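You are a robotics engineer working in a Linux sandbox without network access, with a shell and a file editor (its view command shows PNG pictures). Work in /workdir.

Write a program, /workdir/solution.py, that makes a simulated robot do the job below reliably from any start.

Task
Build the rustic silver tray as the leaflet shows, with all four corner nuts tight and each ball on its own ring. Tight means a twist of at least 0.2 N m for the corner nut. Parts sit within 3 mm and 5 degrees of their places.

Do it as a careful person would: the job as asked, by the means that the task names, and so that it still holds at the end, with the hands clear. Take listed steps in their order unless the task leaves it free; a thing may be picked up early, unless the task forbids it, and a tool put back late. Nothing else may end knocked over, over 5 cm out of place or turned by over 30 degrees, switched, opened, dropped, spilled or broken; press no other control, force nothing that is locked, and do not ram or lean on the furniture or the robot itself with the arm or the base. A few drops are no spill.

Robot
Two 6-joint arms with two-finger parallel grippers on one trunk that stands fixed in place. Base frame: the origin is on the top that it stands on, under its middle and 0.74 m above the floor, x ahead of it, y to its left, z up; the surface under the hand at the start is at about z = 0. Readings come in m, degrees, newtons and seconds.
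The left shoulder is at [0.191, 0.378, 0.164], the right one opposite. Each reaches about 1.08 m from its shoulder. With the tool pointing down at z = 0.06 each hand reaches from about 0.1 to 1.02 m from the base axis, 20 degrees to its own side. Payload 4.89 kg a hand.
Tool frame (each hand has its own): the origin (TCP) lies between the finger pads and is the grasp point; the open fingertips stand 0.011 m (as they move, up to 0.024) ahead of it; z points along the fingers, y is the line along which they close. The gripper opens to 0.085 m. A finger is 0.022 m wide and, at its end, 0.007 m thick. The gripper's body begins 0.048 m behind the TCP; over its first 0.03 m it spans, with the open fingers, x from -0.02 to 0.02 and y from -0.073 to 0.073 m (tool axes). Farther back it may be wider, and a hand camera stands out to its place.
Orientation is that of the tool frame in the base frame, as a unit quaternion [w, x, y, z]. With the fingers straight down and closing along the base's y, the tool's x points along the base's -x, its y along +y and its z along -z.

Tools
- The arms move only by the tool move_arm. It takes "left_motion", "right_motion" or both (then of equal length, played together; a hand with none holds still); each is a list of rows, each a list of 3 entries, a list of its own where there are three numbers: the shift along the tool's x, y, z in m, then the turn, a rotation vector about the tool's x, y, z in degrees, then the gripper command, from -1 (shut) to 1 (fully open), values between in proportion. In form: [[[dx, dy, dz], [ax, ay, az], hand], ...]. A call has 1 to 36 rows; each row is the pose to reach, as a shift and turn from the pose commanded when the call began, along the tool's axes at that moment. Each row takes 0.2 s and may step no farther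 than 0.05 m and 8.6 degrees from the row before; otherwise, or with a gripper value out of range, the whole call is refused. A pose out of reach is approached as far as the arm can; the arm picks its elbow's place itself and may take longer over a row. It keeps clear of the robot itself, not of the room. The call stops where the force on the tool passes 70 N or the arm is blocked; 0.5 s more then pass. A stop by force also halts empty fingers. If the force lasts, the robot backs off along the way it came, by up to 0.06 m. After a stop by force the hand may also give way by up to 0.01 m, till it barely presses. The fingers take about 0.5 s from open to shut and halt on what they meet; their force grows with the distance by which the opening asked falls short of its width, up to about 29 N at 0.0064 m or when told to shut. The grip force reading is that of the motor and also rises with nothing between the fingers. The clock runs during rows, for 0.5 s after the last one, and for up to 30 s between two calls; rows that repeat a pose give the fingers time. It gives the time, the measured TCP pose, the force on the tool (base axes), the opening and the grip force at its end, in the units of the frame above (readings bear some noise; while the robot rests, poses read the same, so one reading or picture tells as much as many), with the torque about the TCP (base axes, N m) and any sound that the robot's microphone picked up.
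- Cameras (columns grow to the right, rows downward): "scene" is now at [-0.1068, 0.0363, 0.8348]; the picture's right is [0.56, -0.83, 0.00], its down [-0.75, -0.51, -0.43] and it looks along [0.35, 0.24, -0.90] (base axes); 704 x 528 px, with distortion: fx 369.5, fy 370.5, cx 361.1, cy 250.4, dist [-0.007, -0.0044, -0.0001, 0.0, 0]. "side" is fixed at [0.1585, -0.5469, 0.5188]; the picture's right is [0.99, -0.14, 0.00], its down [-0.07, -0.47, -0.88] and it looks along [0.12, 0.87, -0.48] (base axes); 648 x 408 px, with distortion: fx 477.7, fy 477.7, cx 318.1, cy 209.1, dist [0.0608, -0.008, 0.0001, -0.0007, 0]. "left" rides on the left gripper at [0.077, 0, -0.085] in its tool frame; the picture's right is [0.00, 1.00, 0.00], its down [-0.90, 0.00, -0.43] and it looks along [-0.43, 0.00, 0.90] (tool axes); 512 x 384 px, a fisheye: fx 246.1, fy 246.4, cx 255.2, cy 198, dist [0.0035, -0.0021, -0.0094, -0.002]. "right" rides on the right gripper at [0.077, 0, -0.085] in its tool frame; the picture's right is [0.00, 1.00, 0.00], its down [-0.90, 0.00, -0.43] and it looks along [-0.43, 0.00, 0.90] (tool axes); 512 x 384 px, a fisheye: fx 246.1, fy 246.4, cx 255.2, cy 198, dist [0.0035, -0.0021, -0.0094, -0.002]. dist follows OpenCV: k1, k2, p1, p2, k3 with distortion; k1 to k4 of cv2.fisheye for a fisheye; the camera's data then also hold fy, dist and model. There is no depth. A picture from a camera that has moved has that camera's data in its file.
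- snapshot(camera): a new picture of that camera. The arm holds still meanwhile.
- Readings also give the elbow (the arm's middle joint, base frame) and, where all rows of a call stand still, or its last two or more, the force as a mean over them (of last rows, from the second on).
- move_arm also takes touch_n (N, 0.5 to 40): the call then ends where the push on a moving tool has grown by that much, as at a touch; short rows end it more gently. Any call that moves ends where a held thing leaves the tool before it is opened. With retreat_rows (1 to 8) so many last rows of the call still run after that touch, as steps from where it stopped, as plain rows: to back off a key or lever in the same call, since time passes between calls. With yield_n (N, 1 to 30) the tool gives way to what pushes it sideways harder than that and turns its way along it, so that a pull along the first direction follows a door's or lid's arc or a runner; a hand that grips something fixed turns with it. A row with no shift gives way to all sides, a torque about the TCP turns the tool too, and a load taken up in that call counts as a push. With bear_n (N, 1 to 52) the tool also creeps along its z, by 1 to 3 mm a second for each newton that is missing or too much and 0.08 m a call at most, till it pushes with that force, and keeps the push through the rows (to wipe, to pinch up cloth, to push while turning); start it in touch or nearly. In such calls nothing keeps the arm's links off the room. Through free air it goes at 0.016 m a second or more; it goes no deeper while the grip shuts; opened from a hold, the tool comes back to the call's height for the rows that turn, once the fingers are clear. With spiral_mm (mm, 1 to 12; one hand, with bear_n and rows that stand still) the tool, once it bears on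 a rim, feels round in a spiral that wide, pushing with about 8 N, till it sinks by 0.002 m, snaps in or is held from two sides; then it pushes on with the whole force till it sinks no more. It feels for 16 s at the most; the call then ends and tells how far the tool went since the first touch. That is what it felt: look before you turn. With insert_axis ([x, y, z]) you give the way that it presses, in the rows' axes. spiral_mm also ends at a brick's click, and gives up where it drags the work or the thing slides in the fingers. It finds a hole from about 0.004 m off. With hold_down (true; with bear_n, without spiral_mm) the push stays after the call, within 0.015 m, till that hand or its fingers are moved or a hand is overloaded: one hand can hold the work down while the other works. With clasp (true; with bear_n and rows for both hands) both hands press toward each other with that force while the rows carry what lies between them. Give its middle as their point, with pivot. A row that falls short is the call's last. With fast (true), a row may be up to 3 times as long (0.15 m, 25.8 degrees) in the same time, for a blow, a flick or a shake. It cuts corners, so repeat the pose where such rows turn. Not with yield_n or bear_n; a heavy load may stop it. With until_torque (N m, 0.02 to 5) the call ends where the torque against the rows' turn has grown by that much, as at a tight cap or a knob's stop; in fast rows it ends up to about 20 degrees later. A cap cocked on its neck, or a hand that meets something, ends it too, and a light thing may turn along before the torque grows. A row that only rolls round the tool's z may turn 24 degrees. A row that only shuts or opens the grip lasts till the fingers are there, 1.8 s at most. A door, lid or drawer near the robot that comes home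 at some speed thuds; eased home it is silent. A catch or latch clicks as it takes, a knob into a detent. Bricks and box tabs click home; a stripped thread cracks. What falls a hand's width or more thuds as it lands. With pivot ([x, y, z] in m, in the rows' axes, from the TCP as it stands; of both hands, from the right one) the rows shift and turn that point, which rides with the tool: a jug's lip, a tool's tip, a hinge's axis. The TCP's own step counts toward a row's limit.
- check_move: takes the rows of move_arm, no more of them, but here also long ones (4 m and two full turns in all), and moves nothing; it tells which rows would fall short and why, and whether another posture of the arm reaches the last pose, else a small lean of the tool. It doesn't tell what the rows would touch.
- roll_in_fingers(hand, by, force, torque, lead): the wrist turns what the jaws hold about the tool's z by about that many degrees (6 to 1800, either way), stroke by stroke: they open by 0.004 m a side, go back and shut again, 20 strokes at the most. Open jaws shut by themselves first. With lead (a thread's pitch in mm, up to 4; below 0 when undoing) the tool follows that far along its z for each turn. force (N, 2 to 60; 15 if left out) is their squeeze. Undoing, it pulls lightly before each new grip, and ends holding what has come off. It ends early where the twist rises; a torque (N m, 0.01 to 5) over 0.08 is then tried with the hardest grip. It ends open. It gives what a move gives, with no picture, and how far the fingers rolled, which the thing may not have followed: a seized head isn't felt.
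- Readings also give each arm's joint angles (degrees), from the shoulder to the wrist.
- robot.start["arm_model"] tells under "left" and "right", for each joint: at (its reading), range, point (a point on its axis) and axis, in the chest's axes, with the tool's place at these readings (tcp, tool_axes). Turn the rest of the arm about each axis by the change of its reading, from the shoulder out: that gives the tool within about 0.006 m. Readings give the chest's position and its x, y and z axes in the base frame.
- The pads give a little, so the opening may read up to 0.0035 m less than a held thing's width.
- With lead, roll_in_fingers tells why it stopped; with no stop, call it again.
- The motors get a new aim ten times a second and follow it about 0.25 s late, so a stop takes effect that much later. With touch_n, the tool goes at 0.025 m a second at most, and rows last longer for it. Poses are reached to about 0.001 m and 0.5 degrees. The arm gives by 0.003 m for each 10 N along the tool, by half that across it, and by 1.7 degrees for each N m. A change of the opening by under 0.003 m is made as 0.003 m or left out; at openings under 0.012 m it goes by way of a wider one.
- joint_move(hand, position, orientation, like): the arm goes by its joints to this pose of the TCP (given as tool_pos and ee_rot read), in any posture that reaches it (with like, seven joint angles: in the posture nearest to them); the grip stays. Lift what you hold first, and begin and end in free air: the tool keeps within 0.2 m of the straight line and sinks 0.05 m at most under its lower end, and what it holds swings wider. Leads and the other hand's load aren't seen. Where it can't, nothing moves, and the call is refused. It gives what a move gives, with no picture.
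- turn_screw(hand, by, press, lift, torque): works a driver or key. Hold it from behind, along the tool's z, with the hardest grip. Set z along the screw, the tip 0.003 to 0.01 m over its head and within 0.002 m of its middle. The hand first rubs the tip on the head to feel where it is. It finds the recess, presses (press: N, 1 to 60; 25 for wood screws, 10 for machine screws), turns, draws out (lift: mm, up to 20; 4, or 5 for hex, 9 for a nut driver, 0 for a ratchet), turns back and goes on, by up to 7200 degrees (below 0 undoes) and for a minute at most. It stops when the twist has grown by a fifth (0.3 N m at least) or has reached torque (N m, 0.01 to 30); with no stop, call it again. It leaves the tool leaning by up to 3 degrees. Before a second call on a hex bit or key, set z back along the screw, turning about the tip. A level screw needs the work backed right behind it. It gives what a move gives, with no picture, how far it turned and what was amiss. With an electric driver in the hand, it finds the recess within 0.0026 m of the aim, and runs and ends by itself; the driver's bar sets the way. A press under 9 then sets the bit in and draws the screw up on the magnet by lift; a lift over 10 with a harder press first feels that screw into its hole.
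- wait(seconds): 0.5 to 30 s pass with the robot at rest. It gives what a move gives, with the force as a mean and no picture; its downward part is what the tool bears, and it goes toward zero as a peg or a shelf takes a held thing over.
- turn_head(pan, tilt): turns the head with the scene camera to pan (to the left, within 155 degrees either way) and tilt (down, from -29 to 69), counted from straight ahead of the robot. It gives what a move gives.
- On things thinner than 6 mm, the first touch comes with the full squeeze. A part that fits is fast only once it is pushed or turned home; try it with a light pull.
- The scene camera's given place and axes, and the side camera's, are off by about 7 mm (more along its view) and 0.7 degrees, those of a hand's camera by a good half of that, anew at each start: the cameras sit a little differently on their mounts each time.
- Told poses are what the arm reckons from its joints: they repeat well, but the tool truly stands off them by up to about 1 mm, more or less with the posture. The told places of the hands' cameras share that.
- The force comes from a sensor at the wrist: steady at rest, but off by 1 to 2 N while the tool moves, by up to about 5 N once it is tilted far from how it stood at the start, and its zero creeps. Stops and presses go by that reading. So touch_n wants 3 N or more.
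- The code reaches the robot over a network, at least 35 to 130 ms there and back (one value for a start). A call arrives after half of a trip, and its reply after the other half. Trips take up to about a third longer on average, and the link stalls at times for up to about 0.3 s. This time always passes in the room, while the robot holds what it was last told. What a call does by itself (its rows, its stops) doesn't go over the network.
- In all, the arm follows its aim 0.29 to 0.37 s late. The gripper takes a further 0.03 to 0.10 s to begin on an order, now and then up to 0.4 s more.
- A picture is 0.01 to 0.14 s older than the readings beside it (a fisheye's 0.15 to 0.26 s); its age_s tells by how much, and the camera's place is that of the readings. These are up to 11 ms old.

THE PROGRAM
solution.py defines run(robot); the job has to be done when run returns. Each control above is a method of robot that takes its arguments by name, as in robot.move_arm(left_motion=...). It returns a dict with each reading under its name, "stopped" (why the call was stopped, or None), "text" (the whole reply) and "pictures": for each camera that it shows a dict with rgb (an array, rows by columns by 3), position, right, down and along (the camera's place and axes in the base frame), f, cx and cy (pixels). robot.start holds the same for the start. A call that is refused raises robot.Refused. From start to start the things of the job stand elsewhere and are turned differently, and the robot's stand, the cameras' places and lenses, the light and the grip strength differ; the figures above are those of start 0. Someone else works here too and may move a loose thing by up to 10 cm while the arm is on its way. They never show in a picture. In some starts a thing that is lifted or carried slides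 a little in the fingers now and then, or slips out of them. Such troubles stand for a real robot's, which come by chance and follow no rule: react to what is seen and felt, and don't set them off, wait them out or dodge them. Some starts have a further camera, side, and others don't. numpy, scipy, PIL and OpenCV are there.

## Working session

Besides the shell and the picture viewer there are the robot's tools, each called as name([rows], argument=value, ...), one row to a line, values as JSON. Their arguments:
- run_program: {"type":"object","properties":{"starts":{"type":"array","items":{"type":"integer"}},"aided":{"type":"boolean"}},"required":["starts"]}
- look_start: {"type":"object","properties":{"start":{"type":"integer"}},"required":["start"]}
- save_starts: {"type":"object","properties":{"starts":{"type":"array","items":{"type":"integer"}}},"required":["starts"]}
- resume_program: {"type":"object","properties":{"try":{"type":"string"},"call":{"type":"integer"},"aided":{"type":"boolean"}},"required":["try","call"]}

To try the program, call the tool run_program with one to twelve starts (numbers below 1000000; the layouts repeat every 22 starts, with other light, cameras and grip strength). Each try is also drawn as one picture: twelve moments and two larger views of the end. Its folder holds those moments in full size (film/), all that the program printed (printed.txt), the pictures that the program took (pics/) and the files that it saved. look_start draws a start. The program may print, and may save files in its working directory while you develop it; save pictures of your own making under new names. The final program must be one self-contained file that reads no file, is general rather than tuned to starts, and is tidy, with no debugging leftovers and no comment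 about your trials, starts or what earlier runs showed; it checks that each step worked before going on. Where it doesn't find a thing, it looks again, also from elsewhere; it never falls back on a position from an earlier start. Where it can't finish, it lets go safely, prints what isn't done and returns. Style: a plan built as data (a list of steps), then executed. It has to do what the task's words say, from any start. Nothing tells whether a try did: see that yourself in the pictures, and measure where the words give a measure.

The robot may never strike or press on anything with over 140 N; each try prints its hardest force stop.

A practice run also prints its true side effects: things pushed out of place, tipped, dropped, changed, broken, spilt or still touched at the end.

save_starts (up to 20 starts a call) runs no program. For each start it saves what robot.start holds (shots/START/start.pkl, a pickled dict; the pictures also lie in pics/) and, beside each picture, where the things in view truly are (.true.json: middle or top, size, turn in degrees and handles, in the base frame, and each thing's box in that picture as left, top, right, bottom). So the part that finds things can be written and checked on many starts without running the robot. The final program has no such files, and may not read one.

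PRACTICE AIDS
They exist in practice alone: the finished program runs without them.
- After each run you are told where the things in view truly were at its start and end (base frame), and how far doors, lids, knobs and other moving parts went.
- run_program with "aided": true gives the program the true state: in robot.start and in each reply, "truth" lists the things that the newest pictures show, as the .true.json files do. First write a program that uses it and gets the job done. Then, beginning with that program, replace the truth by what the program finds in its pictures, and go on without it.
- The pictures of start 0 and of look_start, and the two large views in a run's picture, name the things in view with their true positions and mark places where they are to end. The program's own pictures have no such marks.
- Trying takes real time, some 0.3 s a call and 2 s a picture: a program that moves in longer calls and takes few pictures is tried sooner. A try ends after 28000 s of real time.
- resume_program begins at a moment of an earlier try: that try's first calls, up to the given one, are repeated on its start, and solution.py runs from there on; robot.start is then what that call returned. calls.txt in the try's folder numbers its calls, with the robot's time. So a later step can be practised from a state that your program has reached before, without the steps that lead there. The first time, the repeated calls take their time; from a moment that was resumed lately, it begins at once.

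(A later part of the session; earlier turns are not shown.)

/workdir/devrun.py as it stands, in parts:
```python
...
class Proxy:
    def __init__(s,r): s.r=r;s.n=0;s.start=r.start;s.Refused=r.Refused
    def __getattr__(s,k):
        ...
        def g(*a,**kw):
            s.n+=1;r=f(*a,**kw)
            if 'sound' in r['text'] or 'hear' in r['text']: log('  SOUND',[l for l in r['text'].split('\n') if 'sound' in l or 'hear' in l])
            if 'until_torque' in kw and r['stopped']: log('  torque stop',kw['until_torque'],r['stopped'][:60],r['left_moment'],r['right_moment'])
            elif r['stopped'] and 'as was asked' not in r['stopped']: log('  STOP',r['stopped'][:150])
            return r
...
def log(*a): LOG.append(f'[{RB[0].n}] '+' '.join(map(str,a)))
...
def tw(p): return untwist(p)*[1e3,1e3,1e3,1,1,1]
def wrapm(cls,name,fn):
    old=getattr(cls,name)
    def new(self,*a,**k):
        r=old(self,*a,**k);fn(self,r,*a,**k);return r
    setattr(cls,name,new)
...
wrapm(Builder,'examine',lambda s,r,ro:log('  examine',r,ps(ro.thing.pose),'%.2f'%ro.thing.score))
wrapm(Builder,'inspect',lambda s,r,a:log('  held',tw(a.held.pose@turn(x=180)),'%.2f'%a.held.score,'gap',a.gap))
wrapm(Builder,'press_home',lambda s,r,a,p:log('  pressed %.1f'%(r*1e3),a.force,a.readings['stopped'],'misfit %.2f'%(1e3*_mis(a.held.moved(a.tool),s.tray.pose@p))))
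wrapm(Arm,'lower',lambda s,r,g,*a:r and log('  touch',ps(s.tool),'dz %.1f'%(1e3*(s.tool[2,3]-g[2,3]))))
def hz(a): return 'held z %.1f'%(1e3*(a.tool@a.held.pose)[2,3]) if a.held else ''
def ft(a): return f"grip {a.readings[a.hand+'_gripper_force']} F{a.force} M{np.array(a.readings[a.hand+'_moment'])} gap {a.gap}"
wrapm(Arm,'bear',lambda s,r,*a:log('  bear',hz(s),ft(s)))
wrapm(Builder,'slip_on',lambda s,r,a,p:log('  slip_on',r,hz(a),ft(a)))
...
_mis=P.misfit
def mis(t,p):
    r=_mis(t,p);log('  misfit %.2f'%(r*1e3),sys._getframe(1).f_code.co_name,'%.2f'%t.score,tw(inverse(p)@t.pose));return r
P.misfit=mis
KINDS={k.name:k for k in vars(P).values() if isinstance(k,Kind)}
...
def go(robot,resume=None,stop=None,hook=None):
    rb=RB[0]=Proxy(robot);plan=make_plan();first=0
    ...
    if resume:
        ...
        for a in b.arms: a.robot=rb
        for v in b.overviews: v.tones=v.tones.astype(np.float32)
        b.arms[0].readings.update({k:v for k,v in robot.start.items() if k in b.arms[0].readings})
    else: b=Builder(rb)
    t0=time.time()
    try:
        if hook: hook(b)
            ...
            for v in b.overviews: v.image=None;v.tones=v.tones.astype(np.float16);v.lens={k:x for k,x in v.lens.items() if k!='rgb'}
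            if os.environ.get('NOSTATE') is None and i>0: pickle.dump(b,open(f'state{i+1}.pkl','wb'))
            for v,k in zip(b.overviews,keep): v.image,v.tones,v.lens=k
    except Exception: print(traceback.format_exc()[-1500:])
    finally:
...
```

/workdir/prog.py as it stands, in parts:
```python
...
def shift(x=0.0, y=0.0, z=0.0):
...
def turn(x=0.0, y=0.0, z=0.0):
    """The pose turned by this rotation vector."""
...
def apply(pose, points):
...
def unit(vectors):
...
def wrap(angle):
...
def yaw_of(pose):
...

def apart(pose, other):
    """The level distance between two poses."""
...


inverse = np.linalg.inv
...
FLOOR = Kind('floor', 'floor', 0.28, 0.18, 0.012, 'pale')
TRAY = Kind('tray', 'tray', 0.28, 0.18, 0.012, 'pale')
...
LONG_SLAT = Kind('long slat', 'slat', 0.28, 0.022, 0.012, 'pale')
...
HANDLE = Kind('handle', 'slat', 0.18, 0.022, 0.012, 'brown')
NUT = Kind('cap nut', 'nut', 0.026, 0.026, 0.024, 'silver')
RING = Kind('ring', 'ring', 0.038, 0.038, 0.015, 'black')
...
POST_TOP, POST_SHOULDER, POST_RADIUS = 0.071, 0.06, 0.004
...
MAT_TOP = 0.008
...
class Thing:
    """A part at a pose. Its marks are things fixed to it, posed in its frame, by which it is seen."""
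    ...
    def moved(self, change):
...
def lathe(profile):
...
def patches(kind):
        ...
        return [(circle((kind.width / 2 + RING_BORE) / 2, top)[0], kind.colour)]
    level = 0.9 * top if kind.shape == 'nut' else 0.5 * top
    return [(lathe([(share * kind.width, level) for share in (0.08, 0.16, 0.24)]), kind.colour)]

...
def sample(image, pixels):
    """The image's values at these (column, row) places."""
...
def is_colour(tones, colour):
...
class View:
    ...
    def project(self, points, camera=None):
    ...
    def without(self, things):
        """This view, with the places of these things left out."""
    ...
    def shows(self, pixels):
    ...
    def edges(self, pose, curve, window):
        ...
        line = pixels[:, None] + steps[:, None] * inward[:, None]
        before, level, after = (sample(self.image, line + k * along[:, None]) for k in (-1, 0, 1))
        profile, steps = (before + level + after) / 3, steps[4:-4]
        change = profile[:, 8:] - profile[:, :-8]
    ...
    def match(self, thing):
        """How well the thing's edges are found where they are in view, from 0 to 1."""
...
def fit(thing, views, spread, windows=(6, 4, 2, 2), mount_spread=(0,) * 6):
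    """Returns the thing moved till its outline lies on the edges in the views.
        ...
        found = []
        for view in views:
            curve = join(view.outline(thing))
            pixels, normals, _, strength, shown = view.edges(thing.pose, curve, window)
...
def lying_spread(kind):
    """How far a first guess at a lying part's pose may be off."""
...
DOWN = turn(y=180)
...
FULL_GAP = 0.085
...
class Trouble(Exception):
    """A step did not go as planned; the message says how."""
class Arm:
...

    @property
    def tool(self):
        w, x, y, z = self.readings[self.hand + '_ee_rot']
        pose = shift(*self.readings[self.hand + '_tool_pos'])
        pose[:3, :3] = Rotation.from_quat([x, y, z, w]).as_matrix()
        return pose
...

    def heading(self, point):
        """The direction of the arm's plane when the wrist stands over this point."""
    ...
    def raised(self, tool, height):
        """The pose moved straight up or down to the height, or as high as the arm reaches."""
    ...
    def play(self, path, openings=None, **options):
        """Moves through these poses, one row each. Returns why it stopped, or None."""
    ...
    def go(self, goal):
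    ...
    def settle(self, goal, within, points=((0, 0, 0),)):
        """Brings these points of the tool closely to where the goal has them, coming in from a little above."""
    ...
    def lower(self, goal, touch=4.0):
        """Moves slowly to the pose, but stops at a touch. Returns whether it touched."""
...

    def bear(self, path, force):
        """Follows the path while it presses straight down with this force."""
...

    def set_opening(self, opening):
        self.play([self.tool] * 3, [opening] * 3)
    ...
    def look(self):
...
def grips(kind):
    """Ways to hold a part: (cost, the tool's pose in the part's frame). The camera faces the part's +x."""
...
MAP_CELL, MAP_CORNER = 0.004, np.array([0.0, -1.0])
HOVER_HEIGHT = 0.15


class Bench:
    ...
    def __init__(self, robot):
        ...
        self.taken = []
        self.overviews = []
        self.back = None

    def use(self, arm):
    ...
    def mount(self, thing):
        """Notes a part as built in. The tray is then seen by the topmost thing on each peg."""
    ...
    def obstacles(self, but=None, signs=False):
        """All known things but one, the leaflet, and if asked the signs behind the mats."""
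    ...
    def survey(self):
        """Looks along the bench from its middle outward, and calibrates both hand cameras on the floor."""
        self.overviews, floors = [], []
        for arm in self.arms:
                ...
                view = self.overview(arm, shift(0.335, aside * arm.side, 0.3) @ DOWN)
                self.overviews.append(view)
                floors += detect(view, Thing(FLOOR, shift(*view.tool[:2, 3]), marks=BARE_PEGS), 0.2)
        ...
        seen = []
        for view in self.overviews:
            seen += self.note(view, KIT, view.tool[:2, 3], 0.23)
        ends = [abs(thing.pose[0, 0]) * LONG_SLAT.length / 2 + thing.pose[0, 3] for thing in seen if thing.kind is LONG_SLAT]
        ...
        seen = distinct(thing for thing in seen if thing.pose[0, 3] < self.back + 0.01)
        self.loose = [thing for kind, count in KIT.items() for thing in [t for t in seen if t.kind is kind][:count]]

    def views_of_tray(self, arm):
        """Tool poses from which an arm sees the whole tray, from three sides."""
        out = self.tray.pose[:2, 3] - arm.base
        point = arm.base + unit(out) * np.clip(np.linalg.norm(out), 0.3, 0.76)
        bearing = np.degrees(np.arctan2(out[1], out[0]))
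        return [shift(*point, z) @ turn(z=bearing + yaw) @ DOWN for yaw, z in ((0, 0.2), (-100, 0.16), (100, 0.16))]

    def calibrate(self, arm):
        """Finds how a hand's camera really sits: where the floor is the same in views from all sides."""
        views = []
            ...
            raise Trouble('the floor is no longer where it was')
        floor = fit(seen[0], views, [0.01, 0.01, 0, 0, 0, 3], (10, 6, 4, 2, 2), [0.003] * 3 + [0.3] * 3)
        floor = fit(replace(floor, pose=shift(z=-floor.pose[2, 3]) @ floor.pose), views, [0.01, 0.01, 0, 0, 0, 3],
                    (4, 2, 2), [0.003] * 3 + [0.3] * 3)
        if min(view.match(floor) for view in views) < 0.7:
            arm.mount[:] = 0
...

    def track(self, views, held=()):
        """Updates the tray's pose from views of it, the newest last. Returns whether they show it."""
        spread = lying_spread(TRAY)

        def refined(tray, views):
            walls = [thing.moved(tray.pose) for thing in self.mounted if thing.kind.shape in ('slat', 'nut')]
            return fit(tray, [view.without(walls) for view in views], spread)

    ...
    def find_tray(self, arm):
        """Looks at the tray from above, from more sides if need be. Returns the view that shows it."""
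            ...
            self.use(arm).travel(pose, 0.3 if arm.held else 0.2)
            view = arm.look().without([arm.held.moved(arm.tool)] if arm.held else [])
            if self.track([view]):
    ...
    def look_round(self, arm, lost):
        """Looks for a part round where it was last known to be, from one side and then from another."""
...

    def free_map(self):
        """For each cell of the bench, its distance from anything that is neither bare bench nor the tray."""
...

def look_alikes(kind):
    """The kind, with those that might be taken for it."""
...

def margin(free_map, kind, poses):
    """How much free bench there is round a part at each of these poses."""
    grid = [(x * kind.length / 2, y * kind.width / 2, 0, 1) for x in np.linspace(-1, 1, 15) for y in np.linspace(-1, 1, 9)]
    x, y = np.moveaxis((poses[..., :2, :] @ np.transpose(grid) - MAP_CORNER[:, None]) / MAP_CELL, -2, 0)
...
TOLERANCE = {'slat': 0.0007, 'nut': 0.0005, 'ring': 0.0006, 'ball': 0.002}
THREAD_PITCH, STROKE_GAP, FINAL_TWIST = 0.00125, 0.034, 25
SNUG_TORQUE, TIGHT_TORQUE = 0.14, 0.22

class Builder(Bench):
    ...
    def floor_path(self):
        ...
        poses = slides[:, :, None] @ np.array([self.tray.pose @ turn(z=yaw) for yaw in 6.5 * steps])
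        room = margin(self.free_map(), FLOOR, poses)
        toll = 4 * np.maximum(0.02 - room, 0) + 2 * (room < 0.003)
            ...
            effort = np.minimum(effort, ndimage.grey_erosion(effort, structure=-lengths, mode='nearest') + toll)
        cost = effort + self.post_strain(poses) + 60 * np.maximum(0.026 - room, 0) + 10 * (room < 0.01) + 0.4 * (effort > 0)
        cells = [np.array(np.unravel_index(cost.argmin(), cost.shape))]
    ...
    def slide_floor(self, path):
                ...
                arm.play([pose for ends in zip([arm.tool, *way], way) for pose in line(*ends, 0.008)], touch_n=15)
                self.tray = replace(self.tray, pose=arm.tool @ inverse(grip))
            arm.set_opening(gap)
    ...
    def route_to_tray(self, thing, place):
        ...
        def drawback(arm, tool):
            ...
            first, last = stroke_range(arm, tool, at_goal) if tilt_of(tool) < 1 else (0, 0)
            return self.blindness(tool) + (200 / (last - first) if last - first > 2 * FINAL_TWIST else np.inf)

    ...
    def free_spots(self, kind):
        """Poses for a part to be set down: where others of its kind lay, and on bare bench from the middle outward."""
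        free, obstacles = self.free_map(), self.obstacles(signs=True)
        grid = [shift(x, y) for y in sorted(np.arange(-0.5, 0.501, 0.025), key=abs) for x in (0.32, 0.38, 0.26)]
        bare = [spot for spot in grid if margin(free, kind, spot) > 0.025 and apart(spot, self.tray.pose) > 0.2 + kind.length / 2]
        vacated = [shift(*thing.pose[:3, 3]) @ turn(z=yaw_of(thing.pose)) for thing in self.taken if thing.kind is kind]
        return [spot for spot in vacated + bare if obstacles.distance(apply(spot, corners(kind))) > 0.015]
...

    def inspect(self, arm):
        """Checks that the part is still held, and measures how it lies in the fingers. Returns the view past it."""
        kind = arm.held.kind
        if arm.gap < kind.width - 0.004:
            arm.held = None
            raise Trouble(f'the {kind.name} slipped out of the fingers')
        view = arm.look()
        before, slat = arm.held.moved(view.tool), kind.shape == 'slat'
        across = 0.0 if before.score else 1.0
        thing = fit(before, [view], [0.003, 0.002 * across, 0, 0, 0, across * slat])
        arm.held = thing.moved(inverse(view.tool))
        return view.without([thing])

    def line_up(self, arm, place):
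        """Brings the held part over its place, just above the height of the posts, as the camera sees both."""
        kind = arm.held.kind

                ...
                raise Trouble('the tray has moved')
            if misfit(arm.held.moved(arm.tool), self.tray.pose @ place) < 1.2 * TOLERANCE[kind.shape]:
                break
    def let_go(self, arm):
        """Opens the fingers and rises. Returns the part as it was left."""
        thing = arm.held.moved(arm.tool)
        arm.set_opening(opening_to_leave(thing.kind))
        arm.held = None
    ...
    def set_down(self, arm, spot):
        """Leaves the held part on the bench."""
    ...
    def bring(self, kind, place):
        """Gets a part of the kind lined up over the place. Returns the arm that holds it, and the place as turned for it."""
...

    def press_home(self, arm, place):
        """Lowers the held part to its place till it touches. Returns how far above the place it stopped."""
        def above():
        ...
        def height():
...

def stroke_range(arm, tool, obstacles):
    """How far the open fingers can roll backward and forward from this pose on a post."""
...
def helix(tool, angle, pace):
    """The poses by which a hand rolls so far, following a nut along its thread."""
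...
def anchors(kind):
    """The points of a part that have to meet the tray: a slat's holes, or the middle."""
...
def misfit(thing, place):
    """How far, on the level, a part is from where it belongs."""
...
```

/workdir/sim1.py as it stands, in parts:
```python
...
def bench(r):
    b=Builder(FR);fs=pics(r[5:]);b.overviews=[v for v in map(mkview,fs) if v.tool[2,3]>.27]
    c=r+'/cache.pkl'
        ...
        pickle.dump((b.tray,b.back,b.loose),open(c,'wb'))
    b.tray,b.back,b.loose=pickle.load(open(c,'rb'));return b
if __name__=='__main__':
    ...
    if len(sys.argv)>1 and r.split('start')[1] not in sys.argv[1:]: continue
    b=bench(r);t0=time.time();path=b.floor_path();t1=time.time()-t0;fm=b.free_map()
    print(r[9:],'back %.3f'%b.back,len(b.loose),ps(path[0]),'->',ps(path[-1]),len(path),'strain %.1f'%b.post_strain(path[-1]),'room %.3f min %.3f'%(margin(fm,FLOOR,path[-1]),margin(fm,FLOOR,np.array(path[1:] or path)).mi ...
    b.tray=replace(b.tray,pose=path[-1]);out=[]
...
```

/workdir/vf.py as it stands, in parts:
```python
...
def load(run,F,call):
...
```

View /workdir/v/m1.png

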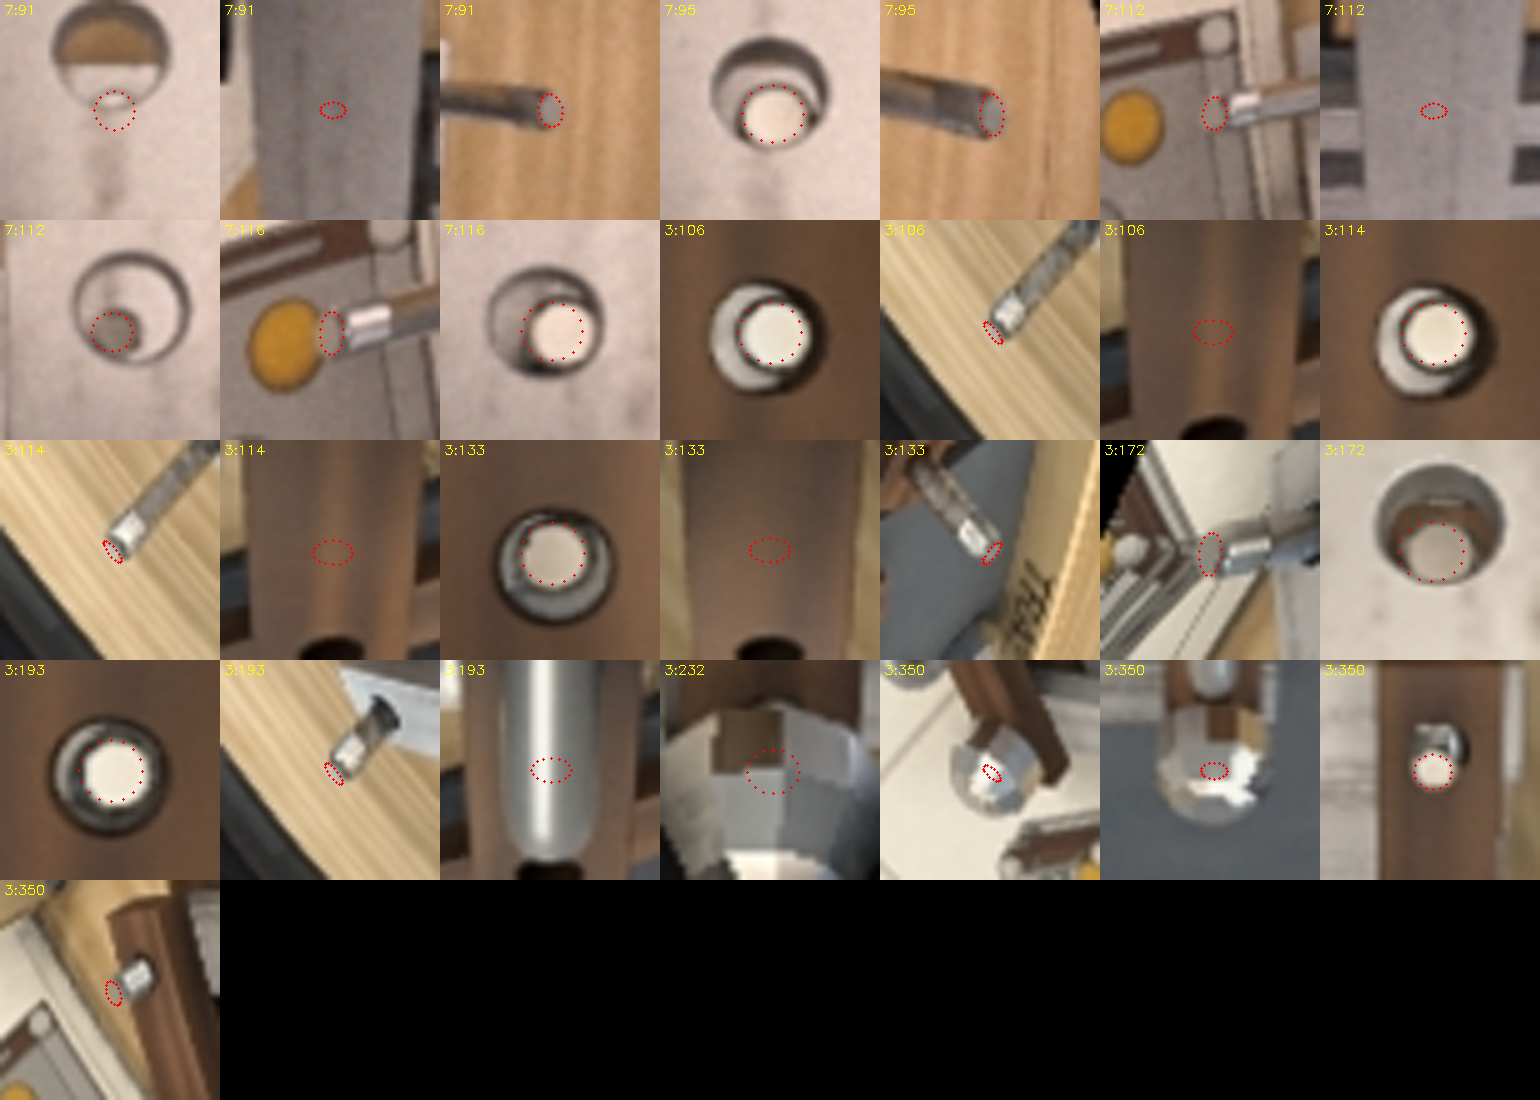

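```bash
cd /workdir && cat > ed.py <<'E'
def sub(f,a,b):
    s=open('/workdir/src/'+f).read();assert s.count(a)==1,(f,a,s.count(a));open('/workdir/src/'+f,'w').write(s.replace(a,b))
def between(f,a,b,new):
    """replace from the start of a up to (not including) b"""
    s=open('/workdir/src/'+f).read();assert s.count(a)==1,(f,a,s.count(a));i=s.index(a);j=s.index(b,i+1) if b else len(s);open('/workdir/src/'+f,'w').write(s[:i]+new+s[j:])
E
python3 - <<'E'
from ed import *
sub('1_parts.py','''def apart(pose, other):''','''def level(pose, z=0.0):
    """The pose laid level at this height."""
    return shift(*pose[:2, 3], z) @ turn(z=yaw_of(pose))


def apart(pose, other):''')
sub('1_parts.py',"""    level = 0.9 * top if kind.shape == 'nut' else 0.5 * top
    return [(lathe([(share * kind.width, level) for""","""    z = 0.9 * top if kind.shape == 'nut' else 0.5 * top
    return [(lathe([(share * kind.width, z) for""")
sub('2_vision.py',"""        before, level, after = (sample(self.image, line + k * along[:, None]) for k in (-1, 0, 1))
        profile, steps = (before + level + after) / 3""","""        before, middle, after = (sample(self.image, line + k * along[:, None]) for k in (-1, 0, 1))
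        profile, steps = (before + middle + after) / 3""")
sub('3_arm.py','''    @property
    def force(self):
        return np.array(self.readings[self.hand + '_wrist_force'])
''','''    @property
    def torque(self):
        """The torque about the upright with which the hand is turning something clockwise."""
        return self.readings[self.hand + '_moment'][2]
''')
between('3_arm.py','    def bear(self, path, force):','    def set_opening','''    def feel_round(self):
        """Presses lightly downward while the hand goes round in shrinking circles."""
        path = [shift(*turn(z=60 * k)[:2, 0] * radius) @ self.tool for k, radius in enumerate(np.linspace(0.0025, 0, 24))]
        self.play(path, bear_n=4, insert_axis=(-self.tool[2, :3]).tolist())

''')
sub('3_arm.py','''    def heading(self, point):''','''    def load(self):
        """The held part, in the base frame."""
        return self.held.moved(self.tool)

    def heading(self, point):''')
# bench
sub('5_bench.py',"        self.overviews = []\n        self.back = None\n","        self.free_map = None\n        self.back = None\n")
sub('5_bench.py',"self.overviews, floors = [], []","views, floors = [], []")
sub('5_bench.py',"self.overviews.append(view)","views.append(view)")
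sub('5_bench.py',"""        for view in self.overviews:
            seen +=""","""        for view in views:
            seen +=""")
sub('5_bench.py',"""if t.kind is kind][:count]]
""","""if t.kind is kind][:count]]
        self.map_bench(views)
""")
between('5_bench.py','    def views_of_tray','    def calibrate','''    def views_of_tray(self, arm):
        """Tool poses from which an arm sees the whole tray, from three sides."""
        out = self.tray.pose[:2, 3] - arm.base
        point = arm.base + unit(out) * np.clip(np.linalg.norm(out), 0.3, 0.76)
        over = shift(*point) @ turn(z=np.degrees(np.arctan2(out[1], out[0])))
        return [over @ shift(0, y, z) @ turn(z=yaw) @ DOWN
                for y, z, yaw in ((0.06, 0.2, 0), (0, 0.15, 100), (0, 0.15, -100), (-0.06, 0.2, 0))]

''')
sub('5_bench.py',"""        floor = fit(replace(floor, pose=shift(z=-floor.pose[2, 3]) @ floor.pose), views, [0.01, 0.01, 0, 0, 0, 3],
                    (4, 2, 2), [0.003] * 3 + [0.3] * 3)
""","""        floor = fit(replace(floor, pose=level(floor.pose)), views, spread, (4, 2, 2), MOUNT_SPREAD)
""")
sub('5_bench.py',"""        floor = fit(seen[0], views, [0.01, 0.01, 0, 0, 0, 3], (10, 6, 4, 2, 2), [0.003] * 3 + [0.3] * 3)
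""","""        spread = [0.01, 0.01, 0, 0, 0, 3]
        floor = fit(seen[0], views, spread, (10, 6, 4, 2, 2), MOUNT_SPREAD)
""")
sub('5_bench.py',"HOVER_HEIGHT = 0.15\n","HOVER_HEIGHT = 0.15\nMOUNT_SPREAD = [0.003, 0.003, 0.005, 0.4, 0.4, 0.4]\n")
sub('5_bench.py',"""    def track(self, views, held=()):""","""    def track(self, views):""")
sub('5_bench.py',"""            return fit(tray, [view.without(walls) for view in views], spread)""","""            return fit(replace(tray, pose=level(tray.pose)), [view.without(walls) for view in views], lying_spread(TRAY))""")
sub('5_bench.py',"""        spread = lying_spread(TRAY)

""","")
sub('5_bench.py',"[arm.held.moved(arm.tool)] if arm.held","[arm.load()] if arm.held")
between('5_bench.py','    def free_map(self):','def look_alikes','''    def map_bench(self, views):
        """Notes for each cell of the bench its distance from anything that is neither bare bench nor the floor."""
        cells = np.moveaxis(np.indices((160, 500)), 0, -1) * MAP_CELL + MAP_CORNER
        ground = np.dstack([cells, np.full(cells.shape[:2], MAT_TOP / 2)])
        on_floor = abs(apply(inverse(self.tray.pose), ground)[..., :2])
        free = (on_floor < [FLOOR.length / 2 + 0.006, FLOOR.width / 2 + 0.006]).all(axis=2)
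        for view in views:
            pixels = view.project(ground)
            near = abs(ground[..., 1] - view.tool[1, 3]) < 0.22
            free |= near & view.shows(pixels) & is_colour(sample(view.tones, pixels), 'bench')
        free &= ground[..., 0] < self.back + 0.028
        free = cv2.morphologyEx(free.astype(np.uint8), cv2.MORPH_CLOSE, np.ones((4, 4), np.uint8))
        self.free_map = cv2.distanceTransform(free, cv2.DIST_L2, 5) * MAP_CELL

    def margin(self, kind, poses):
        """How much free bench there is round a part at each of these poses."""
        grid = [(x * kind.length / 2, y * kind.width / 2, 0, 1) for x in np.linspace(-1, 1, 15) for y in np.linspace(-1, 1, 9)]
        x, y = np.moveaxis((poses[..., :2, :] @ np.transpose(grid) - MAP_CORNER[:, None]) / MAP_CELL, -2, 0)
        return ndimage.map_coordinates(self.free_map, [x, y], order=1).min(axis=-1)


''')
between('5_bench.py','\n\ndef margin(free_map',None,'')
# skills
f='6_skills.py'
sub(f,"margin(self.free_map(), FLOOR, poses)","self.margin(FLOOR, poses)")
sub(f,"free, obstacles = self.free_map(), self.obstacles(signs=True)","obstacles = self.obstacles(signs=True)")
sub(f,"margin(free, kind, spot)","self.margin(kind, spot)")
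sub(f,"shift(*thing.pose[:3, 3]) @ turn(z=yaw_of(thing.pose))","level(thing.pose, thing.pose[2, 3])")
sub(f,"pose=arm.tool @ inverse(grip))","pose=level(arm.tool @ inverse(grip)))")
sub(f,"+ 0.4 * (effort > 0)","+ 0.8 * (effort > 0)")
sub(f,"""THREAD_PITCH, STROKE_GAP, FINAL_TWIST = 0.00125, 0.034, 25
SNUG_TORQUE, TIGHT_TORQUE = 0.14, 0.22""","""THREAD_PITCH, STROKE_GAP = 0.00125, 0.034
SNUG_TORQUE, TIGHT_TORQUE, AIMED_TORQUE = 0.14, 0.2, 0.26""")
sub(f,"if last - first > 2 * FINAL_TWIST else np.inf)","+ 0.005 * abs(first + last) if last - first > 40 else np.inf)")
between(f,'    def inspect(self, arm):','    def line_up','''    def inspect(self, arm):
        """Checks that the part is still held, and measures how it lies in the fingers. Returns the view past it."""
        kind = arm.held.kind
        if arm.gap < kind.width - 0.004:
            raise Trouble(f'the {kind.name} slipped out of the fingers')
        view = arm.look()
        thing, slat = arm.load(), kind.shape == 'slat'
        if not thing.score:
            thing = fit(thing, [view], [0.003, 0.001, 0, 0, 0, 0.2 * slat])
        slid = fit(thing, [view], [0.004, 0, 0.002 * slat, 0, 3 * slat, 0])
        if misfit(slid, thing.pose) > 0.0015 and slid.score > view.match(thing) + 0.1:
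            thing = slid
        arm.held = thing.moved(inverse(view.tool))
        return view.without([thing])

''')
sub(f,"misfit(arm.held.moved(arm.tool), self","misfit(arm.load(), self")
sub(f,"thing = arm.held.moved(arm.tool)\n","thing = arm.load()\n")
between(f,'    def press_home','def stroke_range','''    def above(self, arm, place):
        """How far the held part is above its place."""
        return arm.load().pose[2, 3] - place[2, 3]

    def press_home(self, arm, place, within):
        """Lowers the held part, feeling for the way where it is held up. Returns whether it came this near its place."""
        for _ in range(3):
            arm.lower(shift(z=-self.above(arm, place) - 0.003) @ arm.tool)
            if self.above(arm, place) < within:
                return True
            arm.feel_round()
        return self.above(arm, place) < within

    def confirm(self, arm, kind, place):
        """Checks by sight that a part sits at its place, and notes it as built in."""
        view = arm.look()
        expected = Thing(kind, self.tray.pose @ place)
        if not self.track([view.without([expected])]):
            view = self.find_tray(arm)
        expected = Thing(kind, self.tray.pose @ place)
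        thing = fit(expected, [view], [0.005, 0.005, 0, 0, 0, 0])
        if thing.score < 0.3 or misfit(thing, expected.pose) > 0.003:
            raise Trouble(f'the {kind.name} does not sit at its place')
        self.mount(expected)

    def slip_on(self, arm, place):
        """Works the held slat over its posts' tips and shoulders. Returns whether it got down to its place."""
        arm.lower(shift(z=POST_SHOULDER + 0.003 - arm.load().pose[2, 3]) @ arm.tool)
        for _ in range(3):
            arm.feel_round()
            if arm.load().pose[2, 3] < POST_SHOULDER - 0.004:
                arm.lower(shift(z=-self.above(arm, place) - 0.002) @ arm.tool, 8)
            if self.above(arm, place) < 0.005:
                return arm.gap > LONG_SLAT.width - 0.004
        return False

    def stack(self, kind, place):
        """Slips a slat or a handle over two posts."""
        arm, place = self.bring(kind, place)
        for _ in range(3):
            if self.slip_on(arm, place):
                self.let_go(arm)
                return self.mount(Thing(kind, self.tray.pose @ place))
            arm.go(arm.raised(arm.tool, 0.12))
            self.line_up(arm, place)
        raise Trouble(f'the {kind.name} does not go over the posts')

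    def seat(self, kind, place):
        """Sets a ring round its peg, or a ball on its ring."""
        arm, place = self.bring(kind, place)
        ready = shift(z=0.012 - self.above(arm, place)) @ arm.tool
        arm.go(ready)
        arm.settle(ready, TOLERANCE[kind.shape], apply(arm.held.pose, anchors(kind)))
        self.press_home(arm, place, 0.002 if kind is RING else 0.02)
        self.let_go(arm)
        self.confirm(arm, kind, place)

    def fasten(self, kind, place):
        arm, place = self.bring(kind, place)
        if not self.press_home(arm, place, 0.0092):
            raise Trouble('the cap nut does not go onto the post')
        try:
            self.screw(arm, place)
        finally:
            self.let_go(arm)
        self.confirm(arm, kind, place)

    def screw(self, arm, place):
        """Turns the held nut down its post, stroke by stroke, till the torque measured at rest shows it tight."""
        rise = self.above(arm, place)
        facing = turn(z=yaw_of(self.tray.pose @ place)) @ turn(x=180)
        first, last = stroke_range(arm, shift(*(self.tray.pose @ place @ NUT_GRIP)[:3, 3]) @ facing, self.obstacles())
        seated = shift(*arm.load().pose[:2, 3], arm.tool[2, 3] - rise) @ facing @ turn(z=first)
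        arm.go(shift(z=rise) @ seated)
        turned = 0

        def regrip():
            start = shift(z=max(0.0, rise - THREAD_PITCH * turned / 360)) @ seated
            back = helix(arm.tool, wrap(yaw_of(arm.tool) - yaw_of(start) + 90) - 90, 23)
            arm.play([arm.tool, *back, start, start, start], [STROKE_GAP] * (len(back) + 3) + [0.0])
            if arm.gap < NUT.width - 0.004:
                raise Trouble('the cap nut came off the post')

        while not arm.play(helix(arm.tool, last - first, 23), until_torque=SNUG_TORQUE):
            turned += last - first
            if turned > 9 * 360:
                raise Trouble('the cap nut does not take the thread')
            regrip()
        torques = []
        for _ in range(2):
            arm.set_opening(STROKE_GAP)
            zero = arm.torque
            regrip()
            for pose in helix(arm.tool, min(50, last - first), 5):
                arm.play([pose])
                torques.append(arm.torque - zero)
                if torques[-1] > AIMED_TORQUE:
                    return
            if max(torques) > TIGHT_TORQUE + 0.01:
                return
        raise Trouble('the cap nut does not get tight')

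    def recover(self):
        """Puts back whatever is held, looks for what fell, and lifts both hands clear."""
        for arm in self.arms:
            arm.mishaps += [arm.aim] * (arm.aim is not None)
            fallen = None
            if arm.held and arm.gap < arm.held.kind.width - 0.004:
                fallen, arm.held = arm.load(), None
            if arm.held is None and arm.tool[2, 3] < 0.13:
                arm.set_opening(min(FULL_GAP, max(arm.opening, arm.gap + 0.008)))
            arm.go(arm.raised(arm.tool, max(HOVER_HEIGHT, arm.tool[2, 3])))
            if arm.held:
                self.set_down(arm, self.taken[-1].pose)
            if fallen:
                self.look_round(arm, fallen)


''')
sub(f,"SNUG_TORQUE, TIGHT_TORQUE, AIMED_TORQUE = 0.14, 0.2, 0.26","SNUG_TORQUE, TIGHT_TORQUE, AIMED_TORQUE = 0.14, 0.2, 0.26\nNUT_GRIP = next(grips(NUT))[1]")
sub(f,"""        facing = turn(z=yaw_of(self.tray.pose @ place)) @ turn(x=180)
        first, last = stroke_range(arm, shift(*(self.tray.pose @ place @ NUT_GRIP)[:3, 3]) @ facing, self.obstacles())
        seated = shift(*arm.load().pose[:2, 3], arm.tool[2, 3] - rise) @ facing @ turn(z=first)
""","""        seated = self.tray.pose @ place @ NUT_GRIP
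        first, last = stroke_range(arm, seated, self.obstacles())
        seated = shift(*arm.load().pose[:2, 3], arm.tool[2, 3] - rise) @ shift(*-seated[:3, 3]) @ seated @ turn(z=first)
""")
s=open('devrun.py').read()
s=s.replace("log('  pressed %.1f'%(r*1e3),a.force,a.readings['stopped'],'misfit %.2f'%(1e3*_mis(a.held.moved(a.tool),s.tray.pose@p))))","log('  pressed',r,'%.1f'%(s.above(a,p)*1e3),'misfit %.2f'%(1e3*_mis(a.load(),s.tray.pose@p))))").replace("'press_home',lambda s,r,a,p:","'press_home',lambda s,r,a,p,w:")
s=s.replace("F{a.force}","F{np.array(a.readings[a.hand+'_wrist_force'])}").replace("wrapm(Arm,'bear',","wrapm(Arm,'feel_round',")
s=s.replace("        for v in b.overviews: v.tones=v.tones.astype(np.float32)\n        b.arms","        b.arms")
i=s.index("            for v in b.overviews: v.tones=v.tones.astype(np.float32)");j=s.index("    except Exception")
s=s[:i]+"            pickle.dump(b,open(f'state{i+1}.pkl','wb'))\n"+s[j:]
s=s.replace("'%.2f'%a.held.score,'gap',a.gap))","'%.2f'%a.held.score,'gap',a.gap,truth(a)))")
s=s.replace("def wrapm(","""def truth(a):
    T=[t for t in (RB[0].truth or []) if 'centre' in t]
    c=apply(a.load().pose,[0,0,a.held.kind.height/2 if a.held.kind is not HANDLE else .022])
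    t=min(T,key=lambda t:np.linalg.norm(t['centre']-c),default=None)
    if t is None or np.linalg.norm(t['centre']-c)>.03: return ''
    return 'TRUE-est %s tilt %s'%(np.round((t['centre']-c)@a.tool[:3,:3]*1e3,1),t.get('tilt'))
def wrapm(""")
s=s.replace("s.Refused=r.Refused","s.Refused=r.Refused;s.truth=None").replace("s.n+=1;r=f(*a,**kw)\n","s.n+=1;r=f(*a,**kw)\n            if k=='snapshot': s.truth=r.get('truth');s.truth=s.truth.get('things') if isinstance(s.truth,dict) else s.truth\n            if k=='move_arm' and not {'until_torque','touch_n','bear_n'}&set(kw) and len(list(kw.values())[0])==1 and sys._getframe(2).f_code.co_name=='screw': log('  twist',r[list(kw)[0][:-7]+'_moment'])\n")
s=s.replace("r=_mis(t,p);log(","r=_mis(t,p)\n    if sys._getframe(1).f_code.co_name!='inspect' or r>.0012: log(").replace("tw(inverse(p)@t.pose));return r","tw(inverse(p)@t.pose))\n    return r")
open('devrun.py','w').write(s)
s=open('sim1.py').read().replace("b.overviews","views").replace("pickle.load(open(c,'rb'));return b","pickle.load(open(c,'rb'));b.map_bench(views);b.overviews=views;return b").replace(";fm=b.free_map()","").replace("margin(fm,","b.margin(");open('sim1.py','w').write(s)
E
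./st.sh ""; python3 -m pyflakes prog.py 2>/dev/null; python3 sim1.py 7 3 16
```

```text
start16 back 0.465 20 (294.9,354.1,1.9 y9.88 t0.0) -> (364.9,334.1,1.9 y81.38 t0.0) 12 strain 0.8 room 0.023 min 0.008 0.8s
    l1.4 l1.4 l0.9 l1.0 l1.3 l1.9 l2.3 l1.1 l3.4(90,2s) l3.7(100,2s) l3.5(100,2s) l3.3(100,1s) l1.2 l1.1 l0.9 l6.2 l1.1 l0.9 l0.8 l1.2
start3 back 0.520 20 (309.3,-229.0,-1.9 y20.22 t0.0) -> (359.3,-219.0,-1.9 y-44.78 t0.0) 11 strain 0.0 room 0.014 min 0.014 0.7s
    r1.5 r1.2 r1.1 r3.4 r1.4 r1.5 r3.4 r1.3 r3.5(100,2s) r3.6(100,1s) r3.8(100,1s) r2.5>r3.5(90,2s) r1.4 r1.0 r1.1 r2.0 r1.2 r0.8 r1.0 r1.2
start7 back 0.425 19 (251.5,333.0,-4.2 y-90.28 t0.0) -> (341.5,313.0,-4.2 y-90.28 t0.0) 10 strain 5.0 room 0.013 min 0.013 0.7s
    l1.5 l1.4 l1.2 l0.8 l1.9 l1.5 l2.0 l3.4 l3.3(100,2s) l3.4(100,1s) r4.7(100,1s) none l1.1 l0.9 l1.0 l2.0 l1.0 l0.7 l0.9 l1.1
```

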